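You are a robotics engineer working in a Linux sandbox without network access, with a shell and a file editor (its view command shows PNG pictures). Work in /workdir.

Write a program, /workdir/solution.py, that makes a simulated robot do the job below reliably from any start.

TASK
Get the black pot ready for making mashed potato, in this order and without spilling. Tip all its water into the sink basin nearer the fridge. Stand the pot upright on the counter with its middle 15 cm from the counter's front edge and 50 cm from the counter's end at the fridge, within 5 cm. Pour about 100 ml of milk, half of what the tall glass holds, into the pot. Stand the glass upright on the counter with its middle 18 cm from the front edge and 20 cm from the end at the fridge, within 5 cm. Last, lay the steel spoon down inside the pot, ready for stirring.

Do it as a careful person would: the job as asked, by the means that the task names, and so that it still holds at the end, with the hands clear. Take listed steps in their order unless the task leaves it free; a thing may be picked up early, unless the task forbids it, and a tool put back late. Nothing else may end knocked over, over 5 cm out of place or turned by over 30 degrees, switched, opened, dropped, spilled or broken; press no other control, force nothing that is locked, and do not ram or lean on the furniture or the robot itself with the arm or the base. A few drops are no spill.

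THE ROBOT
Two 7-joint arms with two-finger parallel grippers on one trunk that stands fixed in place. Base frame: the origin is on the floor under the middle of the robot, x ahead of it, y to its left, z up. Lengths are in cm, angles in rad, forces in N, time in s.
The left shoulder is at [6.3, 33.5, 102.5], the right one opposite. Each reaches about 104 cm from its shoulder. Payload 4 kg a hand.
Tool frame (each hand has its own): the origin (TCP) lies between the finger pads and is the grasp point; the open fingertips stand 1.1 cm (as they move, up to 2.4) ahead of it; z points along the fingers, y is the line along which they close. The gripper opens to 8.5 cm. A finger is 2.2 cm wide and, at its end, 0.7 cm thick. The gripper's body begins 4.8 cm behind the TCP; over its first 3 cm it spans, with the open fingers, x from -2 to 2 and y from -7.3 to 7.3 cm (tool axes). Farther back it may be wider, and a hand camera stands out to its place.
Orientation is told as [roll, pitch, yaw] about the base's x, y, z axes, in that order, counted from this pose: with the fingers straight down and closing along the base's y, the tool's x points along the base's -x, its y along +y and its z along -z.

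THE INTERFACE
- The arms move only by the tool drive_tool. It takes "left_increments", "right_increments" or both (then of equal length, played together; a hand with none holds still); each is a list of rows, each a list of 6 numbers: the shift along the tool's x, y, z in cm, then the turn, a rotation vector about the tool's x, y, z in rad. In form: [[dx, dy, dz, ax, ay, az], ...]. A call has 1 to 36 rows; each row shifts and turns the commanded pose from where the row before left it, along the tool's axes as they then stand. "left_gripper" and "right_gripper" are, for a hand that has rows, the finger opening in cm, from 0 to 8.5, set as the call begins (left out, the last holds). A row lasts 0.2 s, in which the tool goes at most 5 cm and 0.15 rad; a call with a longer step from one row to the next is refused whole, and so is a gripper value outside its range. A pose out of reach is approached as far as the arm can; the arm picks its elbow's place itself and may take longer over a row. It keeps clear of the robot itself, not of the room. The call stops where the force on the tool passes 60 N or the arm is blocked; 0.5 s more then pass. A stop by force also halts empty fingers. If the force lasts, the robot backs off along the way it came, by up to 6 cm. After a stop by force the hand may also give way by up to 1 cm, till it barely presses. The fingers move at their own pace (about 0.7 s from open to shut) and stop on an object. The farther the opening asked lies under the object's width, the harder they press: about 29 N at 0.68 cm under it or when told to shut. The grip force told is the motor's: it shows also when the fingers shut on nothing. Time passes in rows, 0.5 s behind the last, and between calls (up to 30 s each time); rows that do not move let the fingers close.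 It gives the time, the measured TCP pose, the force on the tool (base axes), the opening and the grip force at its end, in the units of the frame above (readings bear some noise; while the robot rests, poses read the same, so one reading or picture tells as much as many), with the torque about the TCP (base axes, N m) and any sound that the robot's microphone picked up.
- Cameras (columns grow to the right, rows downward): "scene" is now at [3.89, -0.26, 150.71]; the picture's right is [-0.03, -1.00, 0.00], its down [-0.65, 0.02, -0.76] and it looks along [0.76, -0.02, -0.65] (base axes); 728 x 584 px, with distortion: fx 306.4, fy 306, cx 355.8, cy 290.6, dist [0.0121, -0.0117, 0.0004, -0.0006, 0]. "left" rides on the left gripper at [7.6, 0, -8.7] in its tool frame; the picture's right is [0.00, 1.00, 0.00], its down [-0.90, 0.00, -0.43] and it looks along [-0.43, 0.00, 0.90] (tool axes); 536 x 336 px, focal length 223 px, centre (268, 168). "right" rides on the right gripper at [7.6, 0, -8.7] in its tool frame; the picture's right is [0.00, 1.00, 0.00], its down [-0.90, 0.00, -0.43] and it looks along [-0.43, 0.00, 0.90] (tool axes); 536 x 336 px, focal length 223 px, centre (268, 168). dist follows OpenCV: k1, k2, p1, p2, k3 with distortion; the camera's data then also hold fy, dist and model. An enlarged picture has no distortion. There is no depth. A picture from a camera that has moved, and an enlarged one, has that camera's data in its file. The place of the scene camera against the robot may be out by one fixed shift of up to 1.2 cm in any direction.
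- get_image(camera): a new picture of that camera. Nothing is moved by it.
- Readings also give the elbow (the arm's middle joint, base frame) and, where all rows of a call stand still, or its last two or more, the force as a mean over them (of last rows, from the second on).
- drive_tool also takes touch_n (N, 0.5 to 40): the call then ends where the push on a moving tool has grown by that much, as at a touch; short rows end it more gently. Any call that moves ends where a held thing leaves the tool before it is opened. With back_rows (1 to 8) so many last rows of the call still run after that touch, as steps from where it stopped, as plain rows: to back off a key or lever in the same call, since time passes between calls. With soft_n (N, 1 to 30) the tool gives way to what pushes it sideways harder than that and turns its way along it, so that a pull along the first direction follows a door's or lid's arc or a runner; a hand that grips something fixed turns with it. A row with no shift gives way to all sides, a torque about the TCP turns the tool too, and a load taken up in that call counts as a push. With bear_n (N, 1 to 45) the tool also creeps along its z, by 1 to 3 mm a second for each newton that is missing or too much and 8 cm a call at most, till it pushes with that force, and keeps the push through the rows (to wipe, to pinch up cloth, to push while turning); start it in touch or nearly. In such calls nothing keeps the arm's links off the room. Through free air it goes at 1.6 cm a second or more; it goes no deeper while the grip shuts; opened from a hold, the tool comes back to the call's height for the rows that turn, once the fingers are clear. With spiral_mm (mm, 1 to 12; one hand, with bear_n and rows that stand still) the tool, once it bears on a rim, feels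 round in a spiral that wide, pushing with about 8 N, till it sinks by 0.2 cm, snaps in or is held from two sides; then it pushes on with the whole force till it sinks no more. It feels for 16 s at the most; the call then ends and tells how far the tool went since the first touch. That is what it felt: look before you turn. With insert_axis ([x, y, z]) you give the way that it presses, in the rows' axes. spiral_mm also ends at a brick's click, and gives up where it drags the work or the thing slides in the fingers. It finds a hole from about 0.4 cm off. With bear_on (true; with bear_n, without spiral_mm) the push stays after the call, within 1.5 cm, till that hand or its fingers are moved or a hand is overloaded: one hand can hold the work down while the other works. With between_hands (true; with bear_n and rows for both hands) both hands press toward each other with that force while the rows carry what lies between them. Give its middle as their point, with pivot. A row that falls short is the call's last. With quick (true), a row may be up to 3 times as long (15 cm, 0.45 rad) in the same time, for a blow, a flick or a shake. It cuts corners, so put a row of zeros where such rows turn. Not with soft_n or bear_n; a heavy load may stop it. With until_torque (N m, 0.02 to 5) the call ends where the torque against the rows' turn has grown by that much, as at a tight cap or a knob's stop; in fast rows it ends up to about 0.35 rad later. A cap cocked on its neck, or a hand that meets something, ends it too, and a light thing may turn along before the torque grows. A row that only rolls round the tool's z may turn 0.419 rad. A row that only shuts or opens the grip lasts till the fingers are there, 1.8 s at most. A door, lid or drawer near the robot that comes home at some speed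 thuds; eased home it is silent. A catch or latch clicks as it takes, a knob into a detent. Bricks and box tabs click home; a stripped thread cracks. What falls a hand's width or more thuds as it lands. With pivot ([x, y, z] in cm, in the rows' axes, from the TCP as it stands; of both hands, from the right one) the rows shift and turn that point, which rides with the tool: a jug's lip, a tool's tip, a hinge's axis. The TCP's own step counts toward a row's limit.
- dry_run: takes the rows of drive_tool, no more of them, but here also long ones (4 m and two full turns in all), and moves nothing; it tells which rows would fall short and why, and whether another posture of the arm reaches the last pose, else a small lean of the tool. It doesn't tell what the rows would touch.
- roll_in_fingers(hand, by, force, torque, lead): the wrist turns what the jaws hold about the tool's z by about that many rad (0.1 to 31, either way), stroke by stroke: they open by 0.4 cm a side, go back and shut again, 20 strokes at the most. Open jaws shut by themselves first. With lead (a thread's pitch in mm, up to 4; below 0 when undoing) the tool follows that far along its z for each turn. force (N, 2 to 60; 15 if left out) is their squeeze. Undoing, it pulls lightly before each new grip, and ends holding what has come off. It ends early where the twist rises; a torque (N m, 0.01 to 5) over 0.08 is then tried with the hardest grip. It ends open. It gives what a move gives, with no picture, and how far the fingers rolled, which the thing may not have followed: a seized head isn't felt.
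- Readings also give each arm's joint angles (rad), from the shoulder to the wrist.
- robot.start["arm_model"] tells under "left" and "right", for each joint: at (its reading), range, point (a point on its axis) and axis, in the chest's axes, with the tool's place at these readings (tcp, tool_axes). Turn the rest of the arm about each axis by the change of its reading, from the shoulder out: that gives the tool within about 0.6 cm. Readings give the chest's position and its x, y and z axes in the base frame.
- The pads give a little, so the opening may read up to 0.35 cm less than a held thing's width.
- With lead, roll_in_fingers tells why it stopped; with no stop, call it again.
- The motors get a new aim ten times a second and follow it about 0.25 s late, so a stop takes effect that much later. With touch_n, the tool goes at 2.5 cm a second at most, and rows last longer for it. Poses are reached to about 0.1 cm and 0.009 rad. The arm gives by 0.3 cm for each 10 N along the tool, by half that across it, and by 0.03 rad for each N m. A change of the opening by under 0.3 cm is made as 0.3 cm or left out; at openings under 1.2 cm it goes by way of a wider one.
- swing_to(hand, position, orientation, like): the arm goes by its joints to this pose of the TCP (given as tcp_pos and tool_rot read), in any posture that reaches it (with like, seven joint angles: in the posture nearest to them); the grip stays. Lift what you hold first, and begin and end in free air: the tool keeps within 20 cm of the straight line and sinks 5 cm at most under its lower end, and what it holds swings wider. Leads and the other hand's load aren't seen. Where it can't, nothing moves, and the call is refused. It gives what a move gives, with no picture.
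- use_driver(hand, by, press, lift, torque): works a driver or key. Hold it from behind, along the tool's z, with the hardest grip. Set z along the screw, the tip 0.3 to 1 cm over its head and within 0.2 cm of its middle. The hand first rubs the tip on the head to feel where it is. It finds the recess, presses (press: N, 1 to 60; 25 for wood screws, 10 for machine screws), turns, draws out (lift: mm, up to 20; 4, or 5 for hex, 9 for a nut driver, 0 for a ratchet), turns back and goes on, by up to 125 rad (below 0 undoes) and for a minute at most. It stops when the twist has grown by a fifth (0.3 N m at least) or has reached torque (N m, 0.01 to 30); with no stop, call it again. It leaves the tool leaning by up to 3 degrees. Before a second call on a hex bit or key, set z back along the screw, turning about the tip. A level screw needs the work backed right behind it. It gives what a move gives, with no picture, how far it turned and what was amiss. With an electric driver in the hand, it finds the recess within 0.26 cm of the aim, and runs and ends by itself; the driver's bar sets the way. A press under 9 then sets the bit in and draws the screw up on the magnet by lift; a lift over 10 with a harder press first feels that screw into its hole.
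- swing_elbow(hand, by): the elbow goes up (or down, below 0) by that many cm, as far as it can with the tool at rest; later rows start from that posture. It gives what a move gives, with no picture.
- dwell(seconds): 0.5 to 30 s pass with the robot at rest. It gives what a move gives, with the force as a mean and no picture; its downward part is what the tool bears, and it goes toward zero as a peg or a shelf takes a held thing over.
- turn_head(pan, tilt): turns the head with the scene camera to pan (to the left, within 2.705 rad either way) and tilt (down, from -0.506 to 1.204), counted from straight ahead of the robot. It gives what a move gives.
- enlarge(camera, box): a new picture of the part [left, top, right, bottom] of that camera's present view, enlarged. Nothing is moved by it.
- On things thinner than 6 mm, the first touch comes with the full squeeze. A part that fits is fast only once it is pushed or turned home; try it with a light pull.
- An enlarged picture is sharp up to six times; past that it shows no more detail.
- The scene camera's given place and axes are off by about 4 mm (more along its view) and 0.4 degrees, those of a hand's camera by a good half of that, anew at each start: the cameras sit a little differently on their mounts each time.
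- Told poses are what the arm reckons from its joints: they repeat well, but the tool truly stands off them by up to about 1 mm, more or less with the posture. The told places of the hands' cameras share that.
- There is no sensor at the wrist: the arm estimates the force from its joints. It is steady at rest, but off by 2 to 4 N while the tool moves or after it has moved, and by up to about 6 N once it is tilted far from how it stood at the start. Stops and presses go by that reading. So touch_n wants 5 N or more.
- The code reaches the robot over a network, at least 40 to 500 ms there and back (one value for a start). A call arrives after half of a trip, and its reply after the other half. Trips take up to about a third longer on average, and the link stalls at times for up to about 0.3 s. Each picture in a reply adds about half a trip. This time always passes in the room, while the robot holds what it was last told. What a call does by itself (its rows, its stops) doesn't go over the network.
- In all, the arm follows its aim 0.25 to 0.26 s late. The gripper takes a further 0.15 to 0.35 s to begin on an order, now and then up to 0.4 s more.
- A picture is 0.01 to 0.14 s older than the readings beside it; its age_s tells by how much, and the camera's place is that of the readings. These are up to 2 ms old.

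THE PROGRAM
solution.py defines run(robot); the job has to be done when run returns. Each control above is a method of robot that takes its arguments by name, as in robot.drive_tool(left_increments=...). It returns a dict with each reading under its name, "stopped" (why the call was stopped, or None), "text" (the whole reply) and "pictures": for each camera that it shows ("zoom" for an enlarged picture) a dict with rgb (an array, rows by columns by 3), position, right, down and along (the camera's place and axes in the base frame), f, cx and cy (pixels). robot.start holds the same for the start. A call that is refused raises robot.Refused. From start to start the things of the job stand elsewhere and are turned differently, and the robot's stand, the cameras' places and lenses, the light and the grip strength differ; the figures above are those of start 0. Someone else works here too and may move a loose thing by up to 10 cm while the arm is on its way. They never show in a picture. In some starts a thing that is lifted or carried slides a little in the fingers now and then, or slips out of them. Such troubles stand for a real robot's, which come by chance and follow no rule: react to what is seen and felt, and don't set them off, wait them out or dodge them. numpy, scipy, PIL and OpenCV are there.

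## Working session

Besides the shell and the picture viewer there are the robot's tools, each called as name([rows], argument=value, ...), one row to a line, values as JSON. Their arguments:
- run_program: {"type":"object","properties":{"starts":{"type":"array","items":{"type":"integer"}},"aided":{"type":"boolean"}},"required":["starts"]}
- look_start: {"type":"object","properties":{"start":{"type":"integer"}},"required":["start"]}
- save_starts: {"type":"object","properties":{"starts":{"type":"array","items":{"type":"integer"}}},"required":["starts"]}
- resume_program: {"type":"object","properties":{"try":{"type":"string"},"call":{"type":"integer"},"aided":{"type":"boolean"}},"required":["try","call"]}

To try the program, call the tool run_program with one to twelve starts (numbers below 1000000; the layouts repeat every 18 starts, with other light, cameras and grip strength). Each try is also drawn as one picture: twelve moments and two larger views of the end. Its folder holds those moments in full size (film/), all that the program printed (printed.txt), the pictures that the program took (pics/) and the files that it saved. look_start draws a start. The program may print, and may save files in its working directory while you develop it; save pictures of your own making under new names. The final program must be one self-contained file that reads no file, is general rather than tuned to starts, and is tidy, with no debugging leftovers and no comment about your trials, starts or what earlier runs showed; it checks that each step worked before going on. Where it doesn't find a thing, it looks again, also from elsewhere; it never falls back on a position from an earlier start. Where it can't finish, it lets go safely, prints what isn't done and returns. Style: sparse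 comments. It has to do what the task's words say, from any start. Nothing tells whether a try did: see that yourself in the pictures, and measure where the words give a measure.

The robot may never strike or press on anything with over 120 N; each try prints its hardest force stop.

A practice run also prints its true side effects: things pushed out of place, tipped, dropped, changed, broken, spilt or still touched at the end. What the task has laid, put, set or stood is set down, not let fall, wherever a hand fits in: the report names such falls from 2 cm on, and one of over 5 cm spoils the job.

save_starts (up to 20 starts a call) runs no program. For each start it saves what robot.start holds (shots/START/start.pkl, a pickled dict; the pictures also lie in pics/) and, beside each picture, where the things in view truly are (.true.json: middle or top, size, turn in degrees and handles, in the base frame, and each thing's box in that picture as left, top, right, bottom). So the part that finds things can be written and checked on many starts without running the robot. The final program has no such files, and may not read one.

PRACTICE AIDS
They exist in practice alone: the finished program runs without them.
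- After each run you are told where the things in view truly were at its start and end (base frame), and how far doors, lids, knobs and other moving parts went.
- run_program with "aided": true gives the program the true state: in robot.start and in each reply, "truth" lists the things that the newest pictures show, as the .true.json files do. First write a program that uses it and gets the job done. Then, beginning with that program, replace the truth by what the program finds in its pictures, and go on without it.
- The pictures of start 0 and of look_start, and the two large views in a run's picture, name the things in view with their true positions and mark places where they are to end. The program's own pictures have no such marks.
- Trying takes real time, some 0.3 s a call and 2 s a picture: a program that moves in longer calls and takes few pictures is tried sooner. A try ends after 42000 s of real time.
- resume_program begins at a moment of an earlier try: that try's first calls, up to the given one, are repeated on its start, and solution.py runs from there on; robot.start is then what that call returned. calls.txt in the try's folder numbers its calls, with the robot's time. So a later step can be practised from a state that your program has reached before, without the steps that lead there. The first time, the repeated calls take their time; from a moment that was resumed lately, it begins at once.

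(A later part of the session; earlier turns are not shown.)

View /tmp/m0.png

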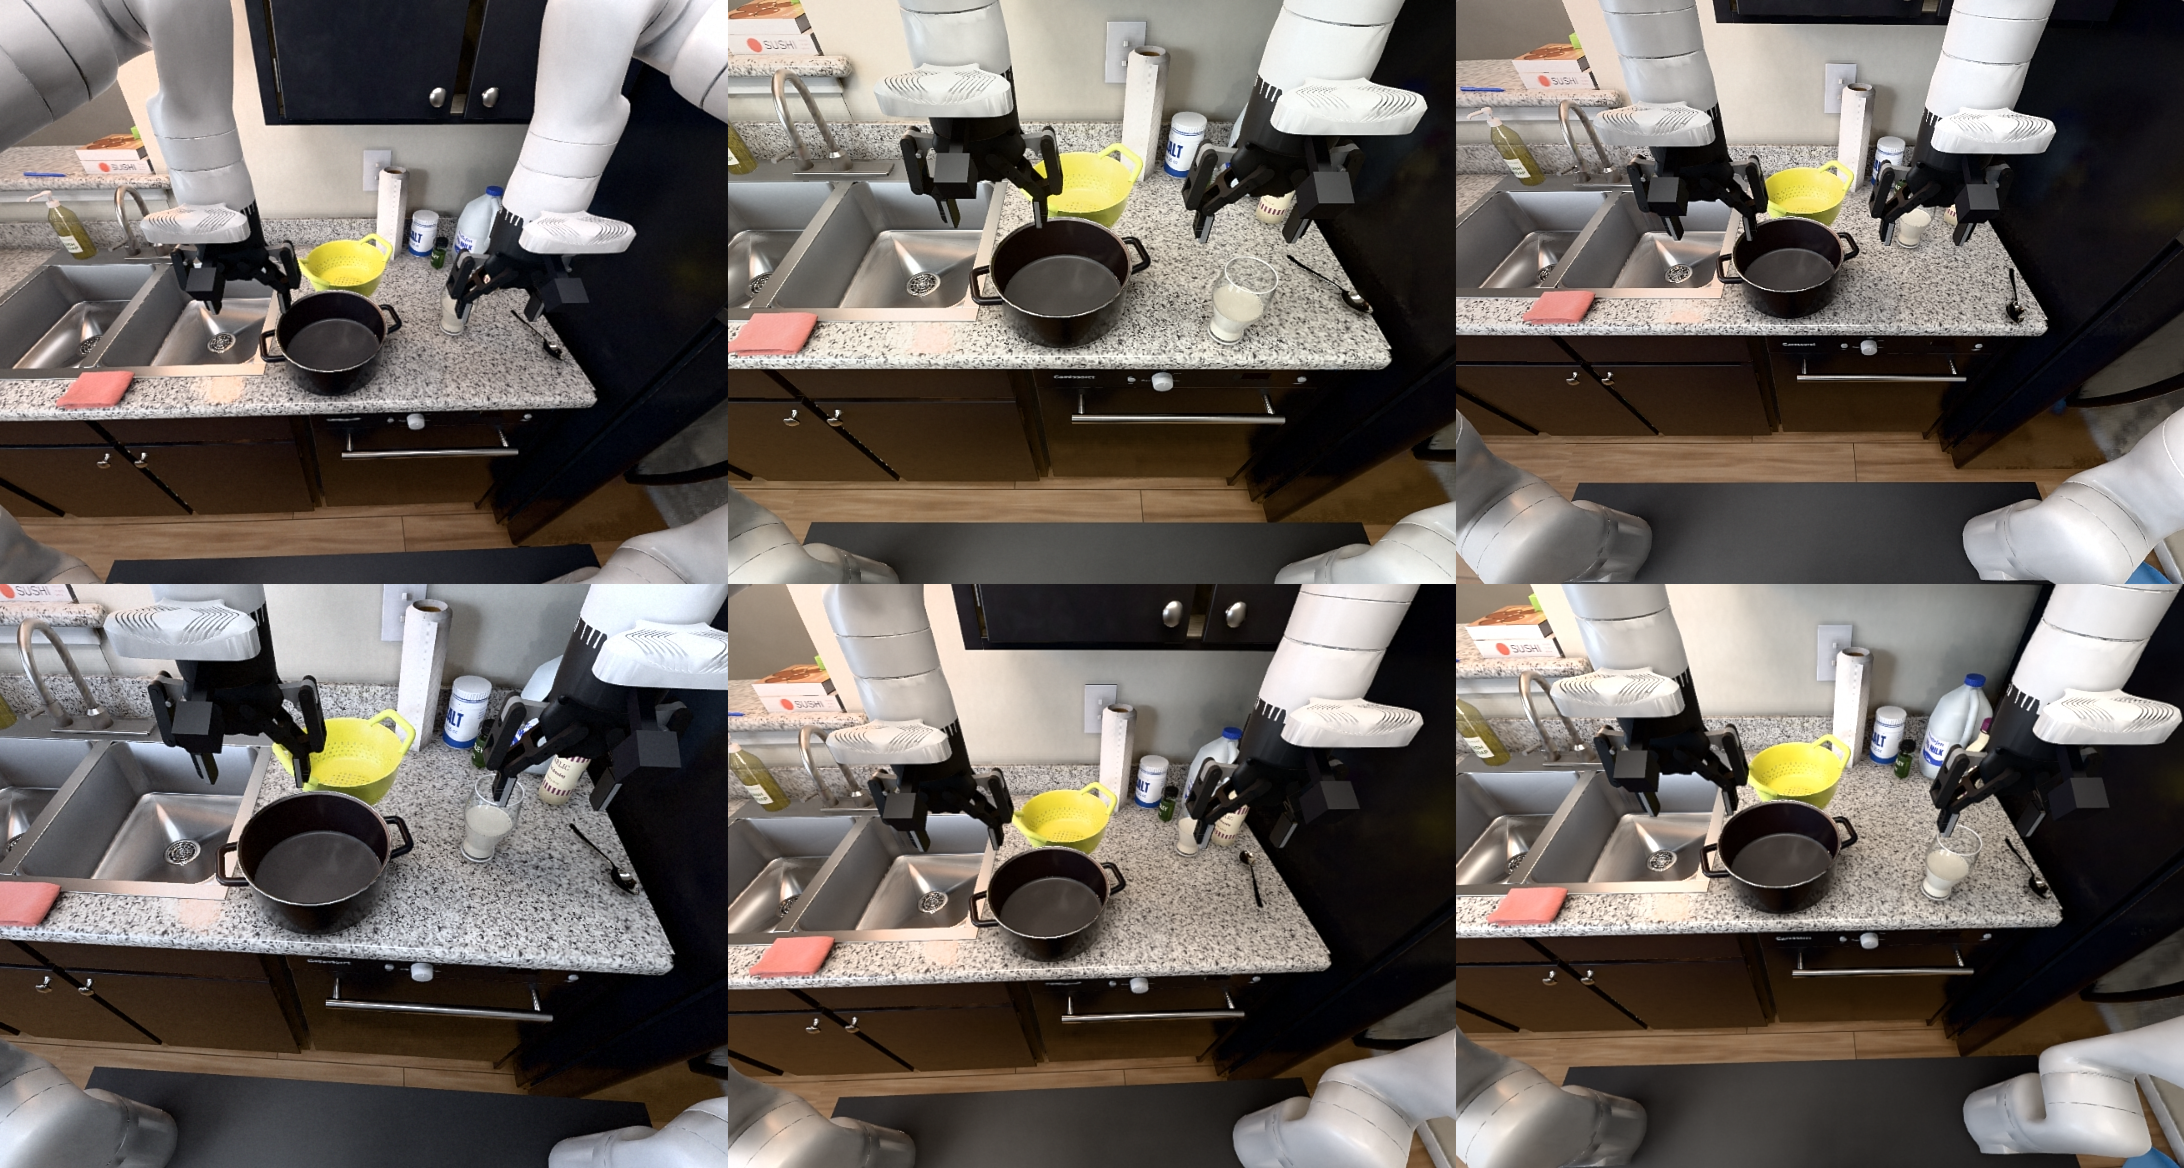

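```bash
mkdir -p /workdir/dev; cd /workdir; cat > dev/base.py <<'EOF'
import numpy as np, cv2, pickle, time
from scipy.spatial.transform import Rotation as Rot
R0=np.diag([-1.,1.,-1.])
def rmat(rpy): return Rot.from_euler('xyz',rpy).as_matrix()@R0
def rv(v): return Rot.from_rotvec(v).as_matrix()
class Bot:
    def __init__(s,robot):
        s.r=robot; s.last=robot.start
        s.cmd={h:s.meas(h) for h in('left','right')}
    def meas(s,h): return np.array(s.last[h+'_tcp_pos'],float),rmat(s.last[h+'_tool_rot'])
    def show(s,tag=''):
        d=s.last
        print(tag,'t',d['t'],'stop',d['stopped'])
        for h in('left','right'):
            print('   ',h[0],d[h+'_tcp_pos'],d[h+'_tool_rot'],'F',d[h+'_ft_force'],'M',d[h+'_moment'],'w',d[h+'_gripper_width'],d[h+'_grasp_force'],'q',d[h+'_joint angles'],'e',d[h+'_elbow'])
    def rows(s,h,poses):
        p,R=s.cmd[h]; out=[]
        for q,Q in poses:
            out.append([*map(float,R.T@(q-p)),*map(float,Rot.from_matrix(R.T@Q).as_rotvec())]); p,R=q,Q
        return out
    def path(s,P,grip=None,**kw):
        n=len(next(iter(P.values())))
        for i in range(0,n,36):
            a={h+'_increments':s.rows(h,P[h][i:i+36]) for h in P}
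            if grip and i==0:
                for h in grip: a[h+'_gripper']=grip[h]
            s.last=s.r.drive_tool(**a,**kw)
            for h in P: s.cmd[h]=P[h][i:i+36][-1]
            if s.last['stopped']:
                print('STOP',s.last['stopped'])
                for h in P: s.cmd[h]=s.meas(h)
                return False
        return True
    def go(s,T,v=4.,w=0.14,grip=None,**kw):
        n=1;T={h:(np.array(T[h][0],float),s.cmd[h][1] if T[h][1] is None else T[h][1]) for h in T}
        for h,(q,Q) in T.items():
            p,R=s.cmd[h]
            n=max(n,int(np.ceil(np.linalg.norm(q-p)/v)),int(np.ceil(Rot.from_matrix(R.T@Q).magnitude()/w)))
        P={}
        for h,(q,Q) in T.items():
            p,R=s.cmd[h]; a=Rot.from_matrix(R.T@Q).as_rotvec()
            P[h]=[(p+(q-p)*k/n,R@rv(a*k/n)) for k in range(1,n+1)]
        return s.path(P,grip,**kw)
    def grip(s,g,n=1):
        return s.path({h:[s.cmd[h]]*n for h in g},g)
def proj(c,P):
    d=np.atleast_2d(P)-c['position']; z=d@c['along']; x=d@c['right']/z; y=d@c['down']/z
    if c.get('dist') is not None:
        k1,k2,p1,p2,k3=c['dist']; r=x*x+y*y; g=1+k1*r+k2*r*r+k3*r**3
        x,y=x*g+2*p1*x*y+p2*(r+2*x*x),y*g+p1*(r+2*y*y)+2*p2*x*y
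    return np.c_[c['cx']+c['f']*x,c['cy']+c.get('fy',c['f'])*y]
def zoom(robot,cam,c,P,half):
    u,v=proj(c,P)[0]; r=half*c['f']/((np.array(P)-c['position'])@c['along'])
    H,W=c['rgb'].shape[:2]
    return robot.enlarge(camera=cam,box=[int(max(0,u-r)),int(max(0,v-r)),int(min(W,u+r)),int(min(H,v+r))])['pictures']['zoom']
def truth(d):
    t=d['truth']
    if isinstance(t,dict): t=t.get('things',t)
    return {x['name']:x for x in t}
EOF
cat > dev/e1.py <<'EOF'
def run(robot):
    b=Bot(robot)
    print(robot.start['truth'])
    T=truth(robot.start)
    b.go({'left':([30,38,130],None),'right':([22,-32,130],None)})
    print(b.last['text']); print(b.last.keys(), b.last['pictures'].keys())
    d=robot.get_image(camera='scene'); c=d['pictures']['scene']; print(d['text'])
    for n,h in(('black pot',20),('tall glass',10),('spoon',12),('far sink bowl',35)):
        z=zoom(robot,'scene',c,T[n]['centre'],h); print({k:(v if k!='rgb' else v.shape) for k,v in z.items()})
    for p in T['black pot']['handles']: zoom(robot,'scene',c,p,7)
    zoom(robot,'scene',c,[80,-30,100],30)
    for pan,tilt in((-0.9,0.5),(-0.9,1.1),(0.7,0.5),(0,0.1),(-1.8,0.6),(1.8,0.6)):
        d=robot.turn_head(pan=pan,tilt=tilt); print(d['t'],d['pictures'].keys())
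        if 'scene' not in d['pictures']: robot.get_image(camera='scene')
EOF
cat dev/base.py dev/e1.py > solution.py
```

```text
(no output)
```

run_program(starts=[0], aided=true)

```text
start 0: the program ran to its end; ended at 16 s after 21 calls; force stops 0; side effects: none; picture: runs/002_start0/film.png
truly, at the start (base frame, cm): black pot middle [50.6, 4.5, 96.8], turned -163.0 degrees; far sink bowl middle [69.3, 41.8, 83.0], turned 180.0 degrees; sink counter middle [70.1, 54.9, 94.6], turned 180.0 degrees; tall glass middle [59.0, -26.3, 99.0], turned 55.0 degrees; counter beside the fridge top [57.0, -31.0, 91.5], turned 180.0 degrees; spoon middle [55.7, -47.0, 92.4], turned -168.0 degrees; dishwasher program dial middle [39.5, -15.0, 79.5], turned to 0.0 degrees (shut 0.0, open 240.0)
truly, at the end (base frame, cm): black pot middle [50.6, 4.5, 96.8], turned -163.0 degrees; far sink bowl middle [69.3, 41.8, 83.0], turned 180.0 degrees; sink counter middle [70.1, 54.9, 94.6], turned 180.0 degrees; tall glass middle [59.0, -26.3, 99.0], turned 55.0 degrees; counter beside the fridge top [57.0, -31.0, 91.5], turned 180.0 degrees; spoon middle [55.7, -47.0, 92.4], turned -168.0 degrees; pink dishcloth middle [41.7, 54.7, 92.8], its own corners [[45.3, 59.4, 92.2], [44.8, 59.7, 92.6], [43.4, 61.2, 92.6], [45.3, 59.6, 93.7]], 28% lying open
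truly, parts that move: dishwasher program dial turns from 0 (shut) to 240 (open) degrees: 0 at the start, 0 to 0 on the way, 0 at the end
.244, -0.066, 0.161, 1.159, 0.01, 2.047, 3.063]
left_elbow: [3.51, 34.2, 144.51]
right_tcp_pos: [25.5, -27.73, 127.51]
right_tool_rot: [0.0, 0.0, -0.003]
right_ft_force: [0.0, 0.2, 0.3]
right_moment: [0.02, 0.03, -0.25]
right_gripper_width: 8.53
right_grasp_force: 0.1
right_joint angles: [0.272, -0.183, 0.01, 1.271, 0.002, 2.054, 2.878]
right_elbow: [-1.2, -35.6, 143.91]
right hand out of reach, approached as far as the arm can: row 5 (row 5: joint 6 at its end (1 is at the shoulder); short by 0.9 cm and 0.0 rad)
left joints allow a turn about the tool's z of: [0.0, -6.109]
right joints allow a turn about the tool's z of: [6.109, -0.175]
chest position: [-0.01, -0.02, 102.49]
chest axes: [[1.0, 0.0, 0.0], [0.0, 1.0, 0.0], [0.0, 0.0, 1.0]]
head pan, tilt: [-0.028, 0.703]
dict_keys(['stopped', 'text', 't', 'left_tcp_pos', 'left_tool_rot', 'left_ft_force', 'left_moment', 'left_gripper_width', 'left_grasp_force', 'left_joint angles', 'left_elbow', 'right_tcp_pos', 'right_tool_rot', 'right_ft_force', 'right_moment', 'right_gripper_width', 'right_grasp_force', 'right_joint angles', 'right_elbow', 'right hand out of reach, approached as far as the arm can', "left joints allow a turn about the tool's z of", "right joints allow a turn about the tool's z of", 'chest position', 'chest axes', 'head pan, tilt', 'truth', 'pictures']) dict_keys([])
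taken
{'position': array([  3.89,  -0.26, 150.71]), 'right': array([-0.0279, -0.9996,  0.    ]), 'down': array([-0.6463,  0.0181, -0.7629]), 'along': array([ 0.7626, -0.0213, -0.6466]), 'f': 1023.7, 'cx': 453.1, 'cy': 132.4, 'age_s': 0.048, 'rgb': (581, 728, 3)}
{'position': array([  3.89,  -0.26, 150.71]), 'right': array([-0.0279, -0.9996,  0.    ]), 'down': array([-0.6463,  0.018 , -0.7629]), 'along': array([ 0.7626, -0.0213, -0.6466]), 'f': 2197.2, 'cx': -339.5, 'cy': 197.9, 'age_s': 0.024, 'rgb': (581, 728, 3)}
{'position': array([  3.89,  -0.26, 150.71]), 'right': array([-0.0279, -0.9996,  0.    ]), 'down': array([-0.6463,  0.0181, -0.7629]), 'along': array([ 0.7626, -0.0213, -0.6465]), 'f': 1895.4, 'cx': -730.3, 'cy': 47.0, 'age_s': 0.034, 'rgb': (581, 728, 3)}
{'position': array([  3.89,  -0.26, 150.71]), 'right': array([-0.0279, -0.9996,  0.    ]), 'down': array([-0.6463,  0.0181, -0.7629]), 'along': array([ 0.7626, -0.0213, -0.6465]), 'f': 771.4, 'cx': 729.9, 'cy': 208.1, 'age_s': 0.054, 'rgb': (581, 728, 3)}
4.4 dict_keys([])
6.0 dict_keys([])
8.2 dict_keys([])
9.8 dict_keys([])
12.2 dict_keys([])
15.8 dict_keys([])
```

```bash
cd /workdir; ls runs runs/002_start0 runs/002_start0/*/; cat runs/002_start0/calls.txt; cat runs/002_start0/printed.txt | head -30 | cut -c1-400
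```

```text
runs:
002_start0

runs/002_start0:
calls.txt
film
film.png
pics
printed.txt
solution.py

runs/002_start0/film/:
00_0s.png
01_2s.png
02_2s.png
03_4s.png
04_6s.png
05_8s.png
06_8s.png
07_10s.png
08_12s.png
09_16s.png
10_16s.png
11_16s.png

runs/002_start0/pics/:
000_left.json
000_left.png
000_right.json
000_right.png
000_scene.json
000_scene.png
002_scene.json
002_scene.png
003_zoom.json
003_zoom.png
004_zoom.json
004_zoom.png
005_zoom.json
005_zoom.png
006_zoom.json
006_zoom.png
007_zoom.json
007_zoom.png
008_zoom.json
008_zoom.png
009_zoom.json
009_zoom.png
011_scene.json
011_scene.png
013_scene.json
013_scene.png
015_scene.json
015_scene.png
017_scene.json
017_scene.png
019_scene.json
019_scene.png
021_scene.json
021_scene.png
1 1.9 s drive_tool
2 1.9 s get_image
3 2.0 s enlarge
4 2.1 s enlarge
5 2.3 s enlarge
6 2.4 s enlarge
7 2.5 s enlarge
8 2.6 s enlarge
9 2.7 s enlarge
10 4.4 s turn_head
11 4.5 s get_image
12 6.0 s turn_head
13 6.0 s get_image
14 8.2 s turn_head
15 8.2 s get_image
16 9.8 s turn_head
17 9.9 s get_image
18 12.2 s turn_head
19 12.3 s get_image
20 15.8 s turn_head
21 15.8 s get_image
[{'name': 'black pot', 'centre': [50.6, 4.5, 96.8], 'size': [24.6, 32.9, 10.6], 'yaw': -163.0, 'tilt': 0, 'foot_top_z': [91.5, 102.1], 'handles': [[46.2, 19.0, 100.2], [55.0, -10.1, 100.2]]}, {'name': 'far sink bowl', 'centre': [69.3, 41.8, 83.0], 'size': [44.0, 39.0, 17.5], 'yaw': 180.0, 'tilt': 0, 'foot_top_z': [74.2, 91.7]}, {'name': 'sink counter', 'centre': [70.1, 54.9, 94.6], 'size': [65.8, 
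t: 1.9
left_tcp_pos: [31.36, 31.27, 127.95]
left_tool_rot: [-0.002, 0.0, 0.0]
left_ft_force: [-1.5, -1.0, 1.5]
left_moment: [0.15, -0.4, -0.09]
left_gripper_width: 8.53
left_grasp_force: 0.0
left_joint angles: [0.244, -0.066, 0.161, 1.159, 0.01, 2.047, 3.063]
left_elbow: [3.51, 34.2, 144.51]
right_tcp_pos: [25.5, -27.73, 127.51]
right_tool_rot: [0.0, 0.0, -0.003]
right_ft_force: [0.0, 0.2, 0.3]
right_moment: [0.02, 0.03, -0.25]
right_gripper_width: 8.53
right_grasp_force: 0.1
right_joint angles: [0.272, -0.183, 0.01, 1.271, 0.002, 2.054, 2.878]
right_elbow: [-1.2, -35.6, 143.91]
right hand out of reach, approached as far as the arm can: row 5 (row 5: joint 6 at its end (1 is at the shoulder); short by 0.9 cm and 0.0 rad)
left joints allow a turn about the tool's z of: [0.0, -6.109]
right joints allow a turn about the tool's z of: [6.109, -0.175]
chest position: [-0.01, -0.02, 102.49]
chest axes: [[1.0, 0.0, 0.0], [0.0, 1.0, 0.0], [0.0, 0.0, 1.0]]
head pan, tilt: [-0.028, 0.703]
dict_keys(['stopped', 'text', 't', 'left_tcp_pos', 'left_tool_rot', 'left_ft_force', 'left_moment', 'left_gripper_width', 'left_grasp_force', 'left_joint angles', 'left_elbow', 'right_tcp_pos', 'right_tool_rot', 'right_ft_force', 'right_moment', 'right_gripper_width', 'right_grasp_force', 'right_joint angles', 'right_elbow', 'right hand out of reach, approached as far as the arm can', "left joints
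taken
{'position': array([  3.89,  -0.26, 150.71]), 'right': array([-0.0279, -0.9996,  0.    ]), 'down': array([-0.6463,  0.0181, -0.7629]), 'along': array([ 0.7626, -0.0213, -0.6466]), 'f': 1023.7, 'cx': 453.1, 'cy': 132.4, 'age_s': 0.048, 'rgb': (581, 728, 3)}
{'position': array([  3.89,  -0.26, 150.71]), 'right': array([-0.0279, -0.9996,  0.    ]), 'down': array([-0.6463,  0.018 , -0.7629]), 'along': array([ 0.7626, -0.0213, -0.6466]), 'f': 2197.2, 'cx': -339.5, 'cy': 197.9, 'age_s': 0.024, 'rgb': (581, 728, 3)}
{'position': array([  3.89,  -0.26, 150.71]), 'right': array([-0.0279, -0.9996,  0.    ]), 'down': array([-0.6463,  0.0181, -0.7629]), 'along': array([ 0.7626, -0.0213, -0.6465]), 'f': 1895.4, 'cx': -730.3, 'cy': 47.0, 'age_s': 0.034, 'rgb': (581, 728, 3)}
{'position': array([  3.89,  -0.26, 150.71]), 'right': array([-0.0279, -0.9996,  0.    ]), 'down': array([-0.6463,  0.0181, -0.7629]), 'along': array([ 0.7626, -0.0213, -0.6465]), 'f': 771.4, 'cx': 729.9, 'cy': 208.1, 'age_s': 0.054, 'rgb': (581, 728, 3)}
```

View /workdir/runs/002_start0/film.png

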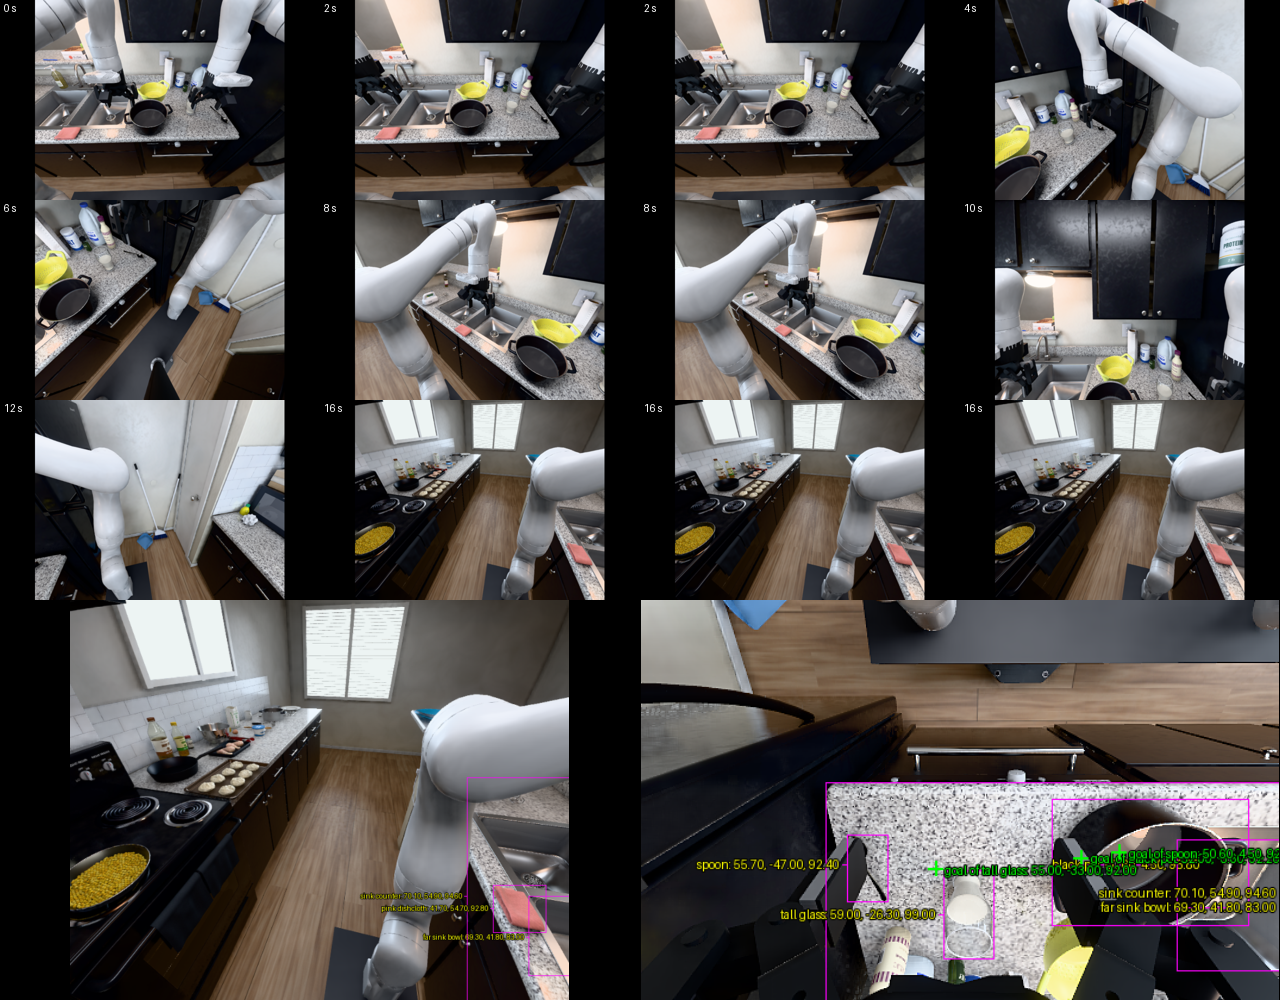

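```bash
cd /workdir; cat > dev/mont.py <<'EOF'
import sys
from PIL import Image
out,cols,scale=sys.argv[1],int(sys.argv[2]),float(sys.argv[3])
ims=[Image.open(f).convert('RGB') for f in sys.argv[4:]]
ims=[i.resize((int(i.width*scale),int(i.height*scale)),Image.LANCZOS) for i in ims]
w=max(i.width for i in ims);h=max(i.height for i in ims)
W=Image.new('RGB',(w*cols,h*((len(ims)+cols-1)//cols)))
for k,i in enumerate(ims): W.paste(i,(w*(k%cols),h*(k//cols)))
W.save(out)
EOF
cd runs/002_start0/pics; python3 /workdir/dev/mont.py /tmp/a.png 3 0.9 00[3-5]_zoom.png 00[7-9]_zoom.png;  python3 /workdir/dev/mont.py /tmp/b.png 2 1 002_scene.png 006_zoom.png
```

```text
(no output)
```

View /tmp/a.png

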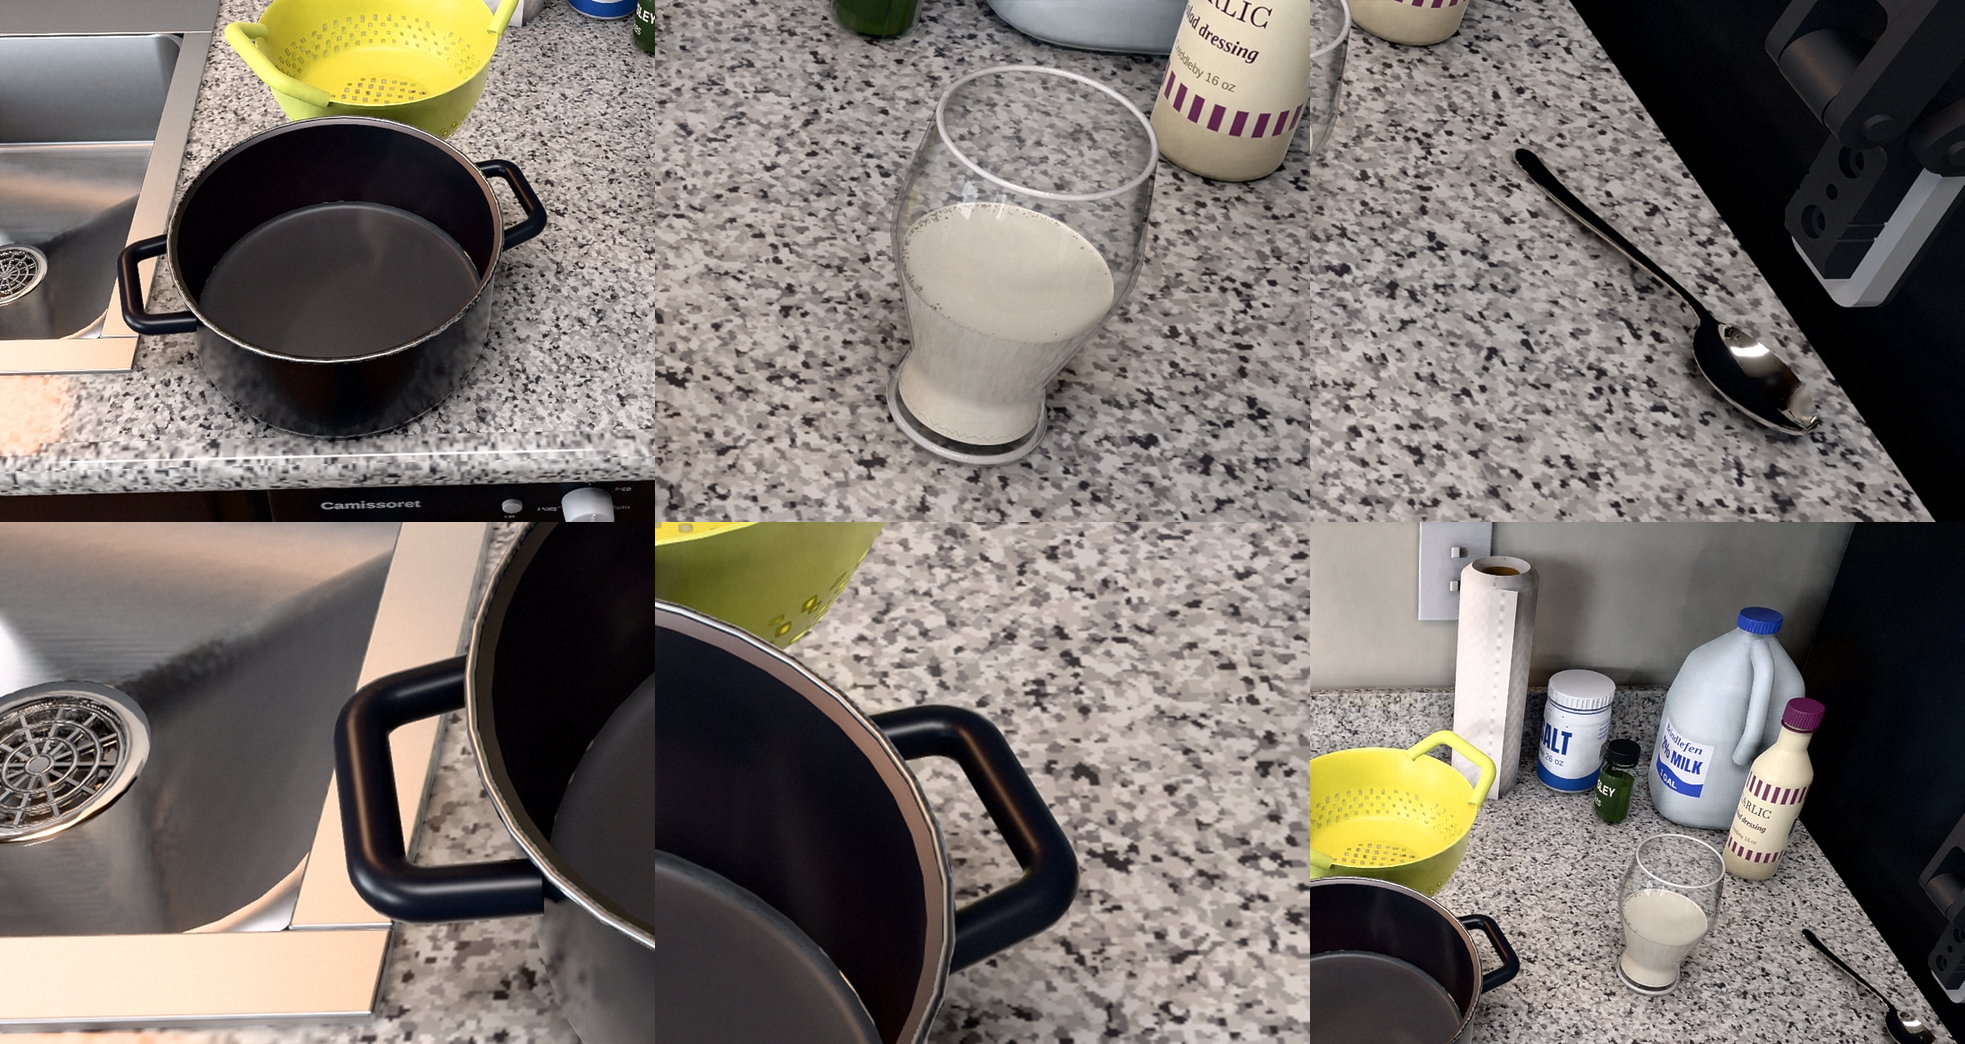

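View /tmp/b.png

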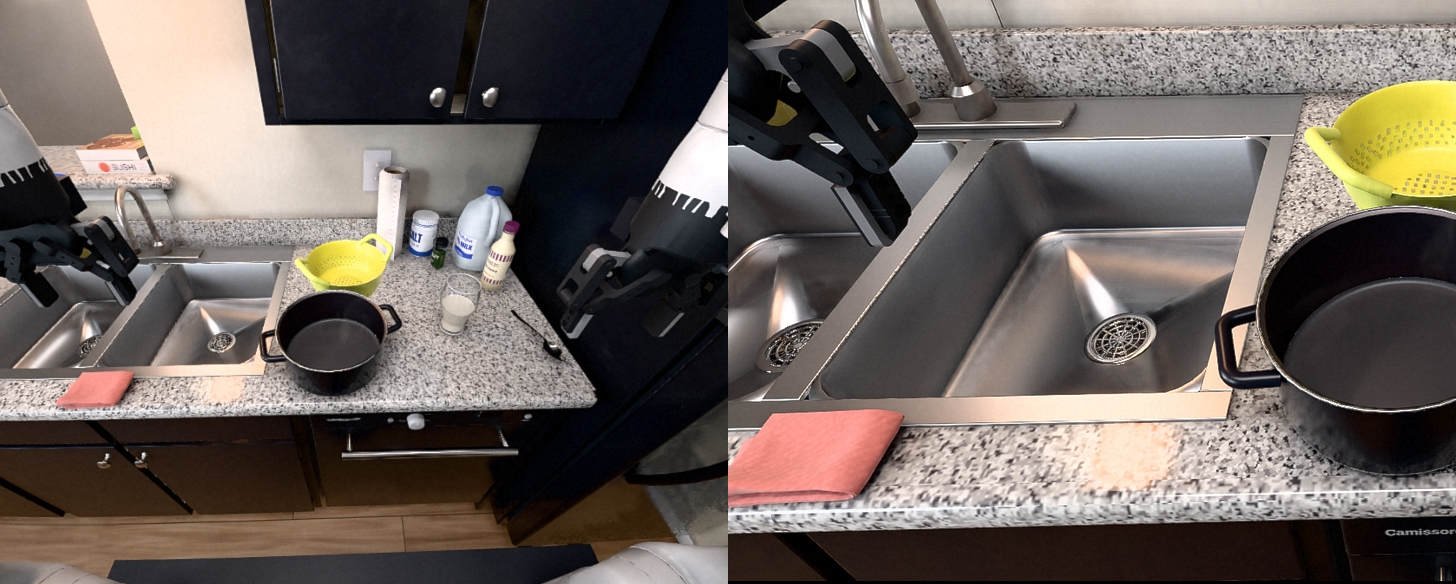

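```bash
cd /workdir; cat > dev/cam.py <<'EOF'
import json,numpy as np,cv2
from PIL import Image
def load(p):
    c=json.load(open(p+'.json'))
    for k in('position','right','down','along'): c[k]=np.array(c[k])
    if 'dist' in c: c['dist']=np.array(c['dist'],float)
    c['rgb']=np.array(Image.open(p+'.png').convert('RGB')); return c
def ray(c,uv):
    uv=np.atleast_2d(np.array(uv,float))
    K=np.array([[c['f'],0,c['cx']],[0,c.get('fy',c['f']),c['cy']],[0,0,1]])
    n=cv2.undistortPoints(uv[:,None],K,c.get('dist',np.zeros(5)))[:,0]
    return c['along']+n[:,:1]*c['right']+n[:,1:]*c['down']
def hit(c,uv,val,ax=2):
    d=ray(c,uv); return c['position']+d*((val-c['position'][ax])/d[:,ax])[:,None]
def proj(c,P):
    d=np.atleast_2d(P)-c['position']; z=d@c['along']; x=d@c['right']/z; y=d@c['down']/z
    if c.get('dist') is not None:
        k1,k2,p1,p2,k3=c['dist']; r=x*x+y*y; g=1+k1*r+k2*r*r+k3*r**3
        x,y=x*g+2*p1*x*y+p2*(r+2*x*x),y*g+p1*(r+2*y*y)+2*p2*x*y
    return np.c_[c['cx']+c['f']*x,c['cy']+c.get('fy',c['f'])*y]
def ortho(c,x0,x1,y0,y1,z,res):
    xs=np.arange(x1,x0,-res); ys=np.arange(y1,y0,-res)
    X,Y=np.meshgrid(xs,ys,indexing='ij'); P=np.c_[X.ravel(),Y.ravel(),np.full(X.size,z)]
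    m=proj(c,P).astype(np.float32).reshape(*X.shape,2)
    return cv2.remap(c['rgb'],m[...,0],m[...,1],cv2.INTER_LINEAR)
EOF
cd dev; python3 -c "
from cam import *
np.set_printoptions(precision=1,suppress=True)
D='../runs/002_start0/pics/'
c=load(D+'002_scene')
print('corner',hit(c,[[596,400],[520,280],[300,408],[300,416]],91.5))
print('wall/counter',hit(c,[[300,248],[350,248]],91.5))
print('fridge/wall',hit(c,[[513,192],[541,123]],103,0))
print('fridge floor',hit(c,[[513,543],[490,505]],0))
print('cab bottom at wall',hit(c,[[267,124],[541,123]],103,0))
for z in(135,137,140): print('cab bottom front',hit(c,[[267,124],[620,117]],z))
print('sink',hit(c,[[263,375],[293,248],[250,366],[279,263],[170,264],[95,366]],91.7))
z=load(D+'009_zoom')
for n,p in(('dressing',(495,395)),('jug',(430,338)),('parsley',(335,334)),('salt',(283,300)),('roll',(200,308))): print(n,hit(z,p,91.5))
print('dressing top',hit(z,(549,205),72,0))
z=load(D+'003_zoom')
a=ortho(z,30,70,-18,26,100.2,0.05); b=ortho(z,30,70,-18,26,102.1,0.05)
for im,r in((a,15.7),(b,12.3)):
  cv2.circle(im,(int((26-4.5)/.05),int((70-50.6)/.05)),int(r/.05),(0,255,0),1)
Image.fromarray(np.hstack([a,b])).save('/tmp/a.png')
ims=[(255*(load(D+n)['rgb']/255)**0.5).astype(np.uint8) for n in('011_scene','013_scene')]
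Image.fromarray(np.hstack(ims)).save('/tmp/b.png')
"
```

```text
corner [[ 36.8 -51.7  91.5]
 [ 77.4 -53.4  91.5]
 [ 36.7  10.3  91.5]
 [ 35.   10.1  91.5]]
wall/counter [[97.9 17.1 91.5]
 [97.4 -0.8 91.5]]
fridge/wall [[103.  -56.1 109.1]
 [103.  -57.5 130. ]]
fridge floor [[ 29.4 -61.6   0. ]
 [ 42.1 -57.2   0. ]]
cab bottom at wall [[103.   22.5 130.2]
 [103.  -57.5 130. ]]
cab bottom front [[ 79.8  17.2 135. ]
 [ 85.7 -66.5 135. ]]
cab bottom front [[ 70.1  15.  137. ]
 [ 75.2 -58.  137. ]]
cab bottom front [[ 55.6  11.6 140. ]
 [ 59.6 -45.4 140. ]]
sink [[44.8 19.4 91.7]
 [97.6 19.5 91.7]
 [47.3 22.9 91.7]
 [88.4 23.  91.7]
 [88.9 58.8 91.7]
 [48.3 58.5 91.7]]
dressing [[ 73.  -43.3  91.5]]
jug [[ 83.  -39.6  91.5]]
parsley [[ 84.1 -29.2  91.5]]
salt [[ 91.1 -24.6  91.5]]
roll [[ 89.7 -14.5  91.5]]
dressing top [[ 72.  -41.1 113.9]]
```

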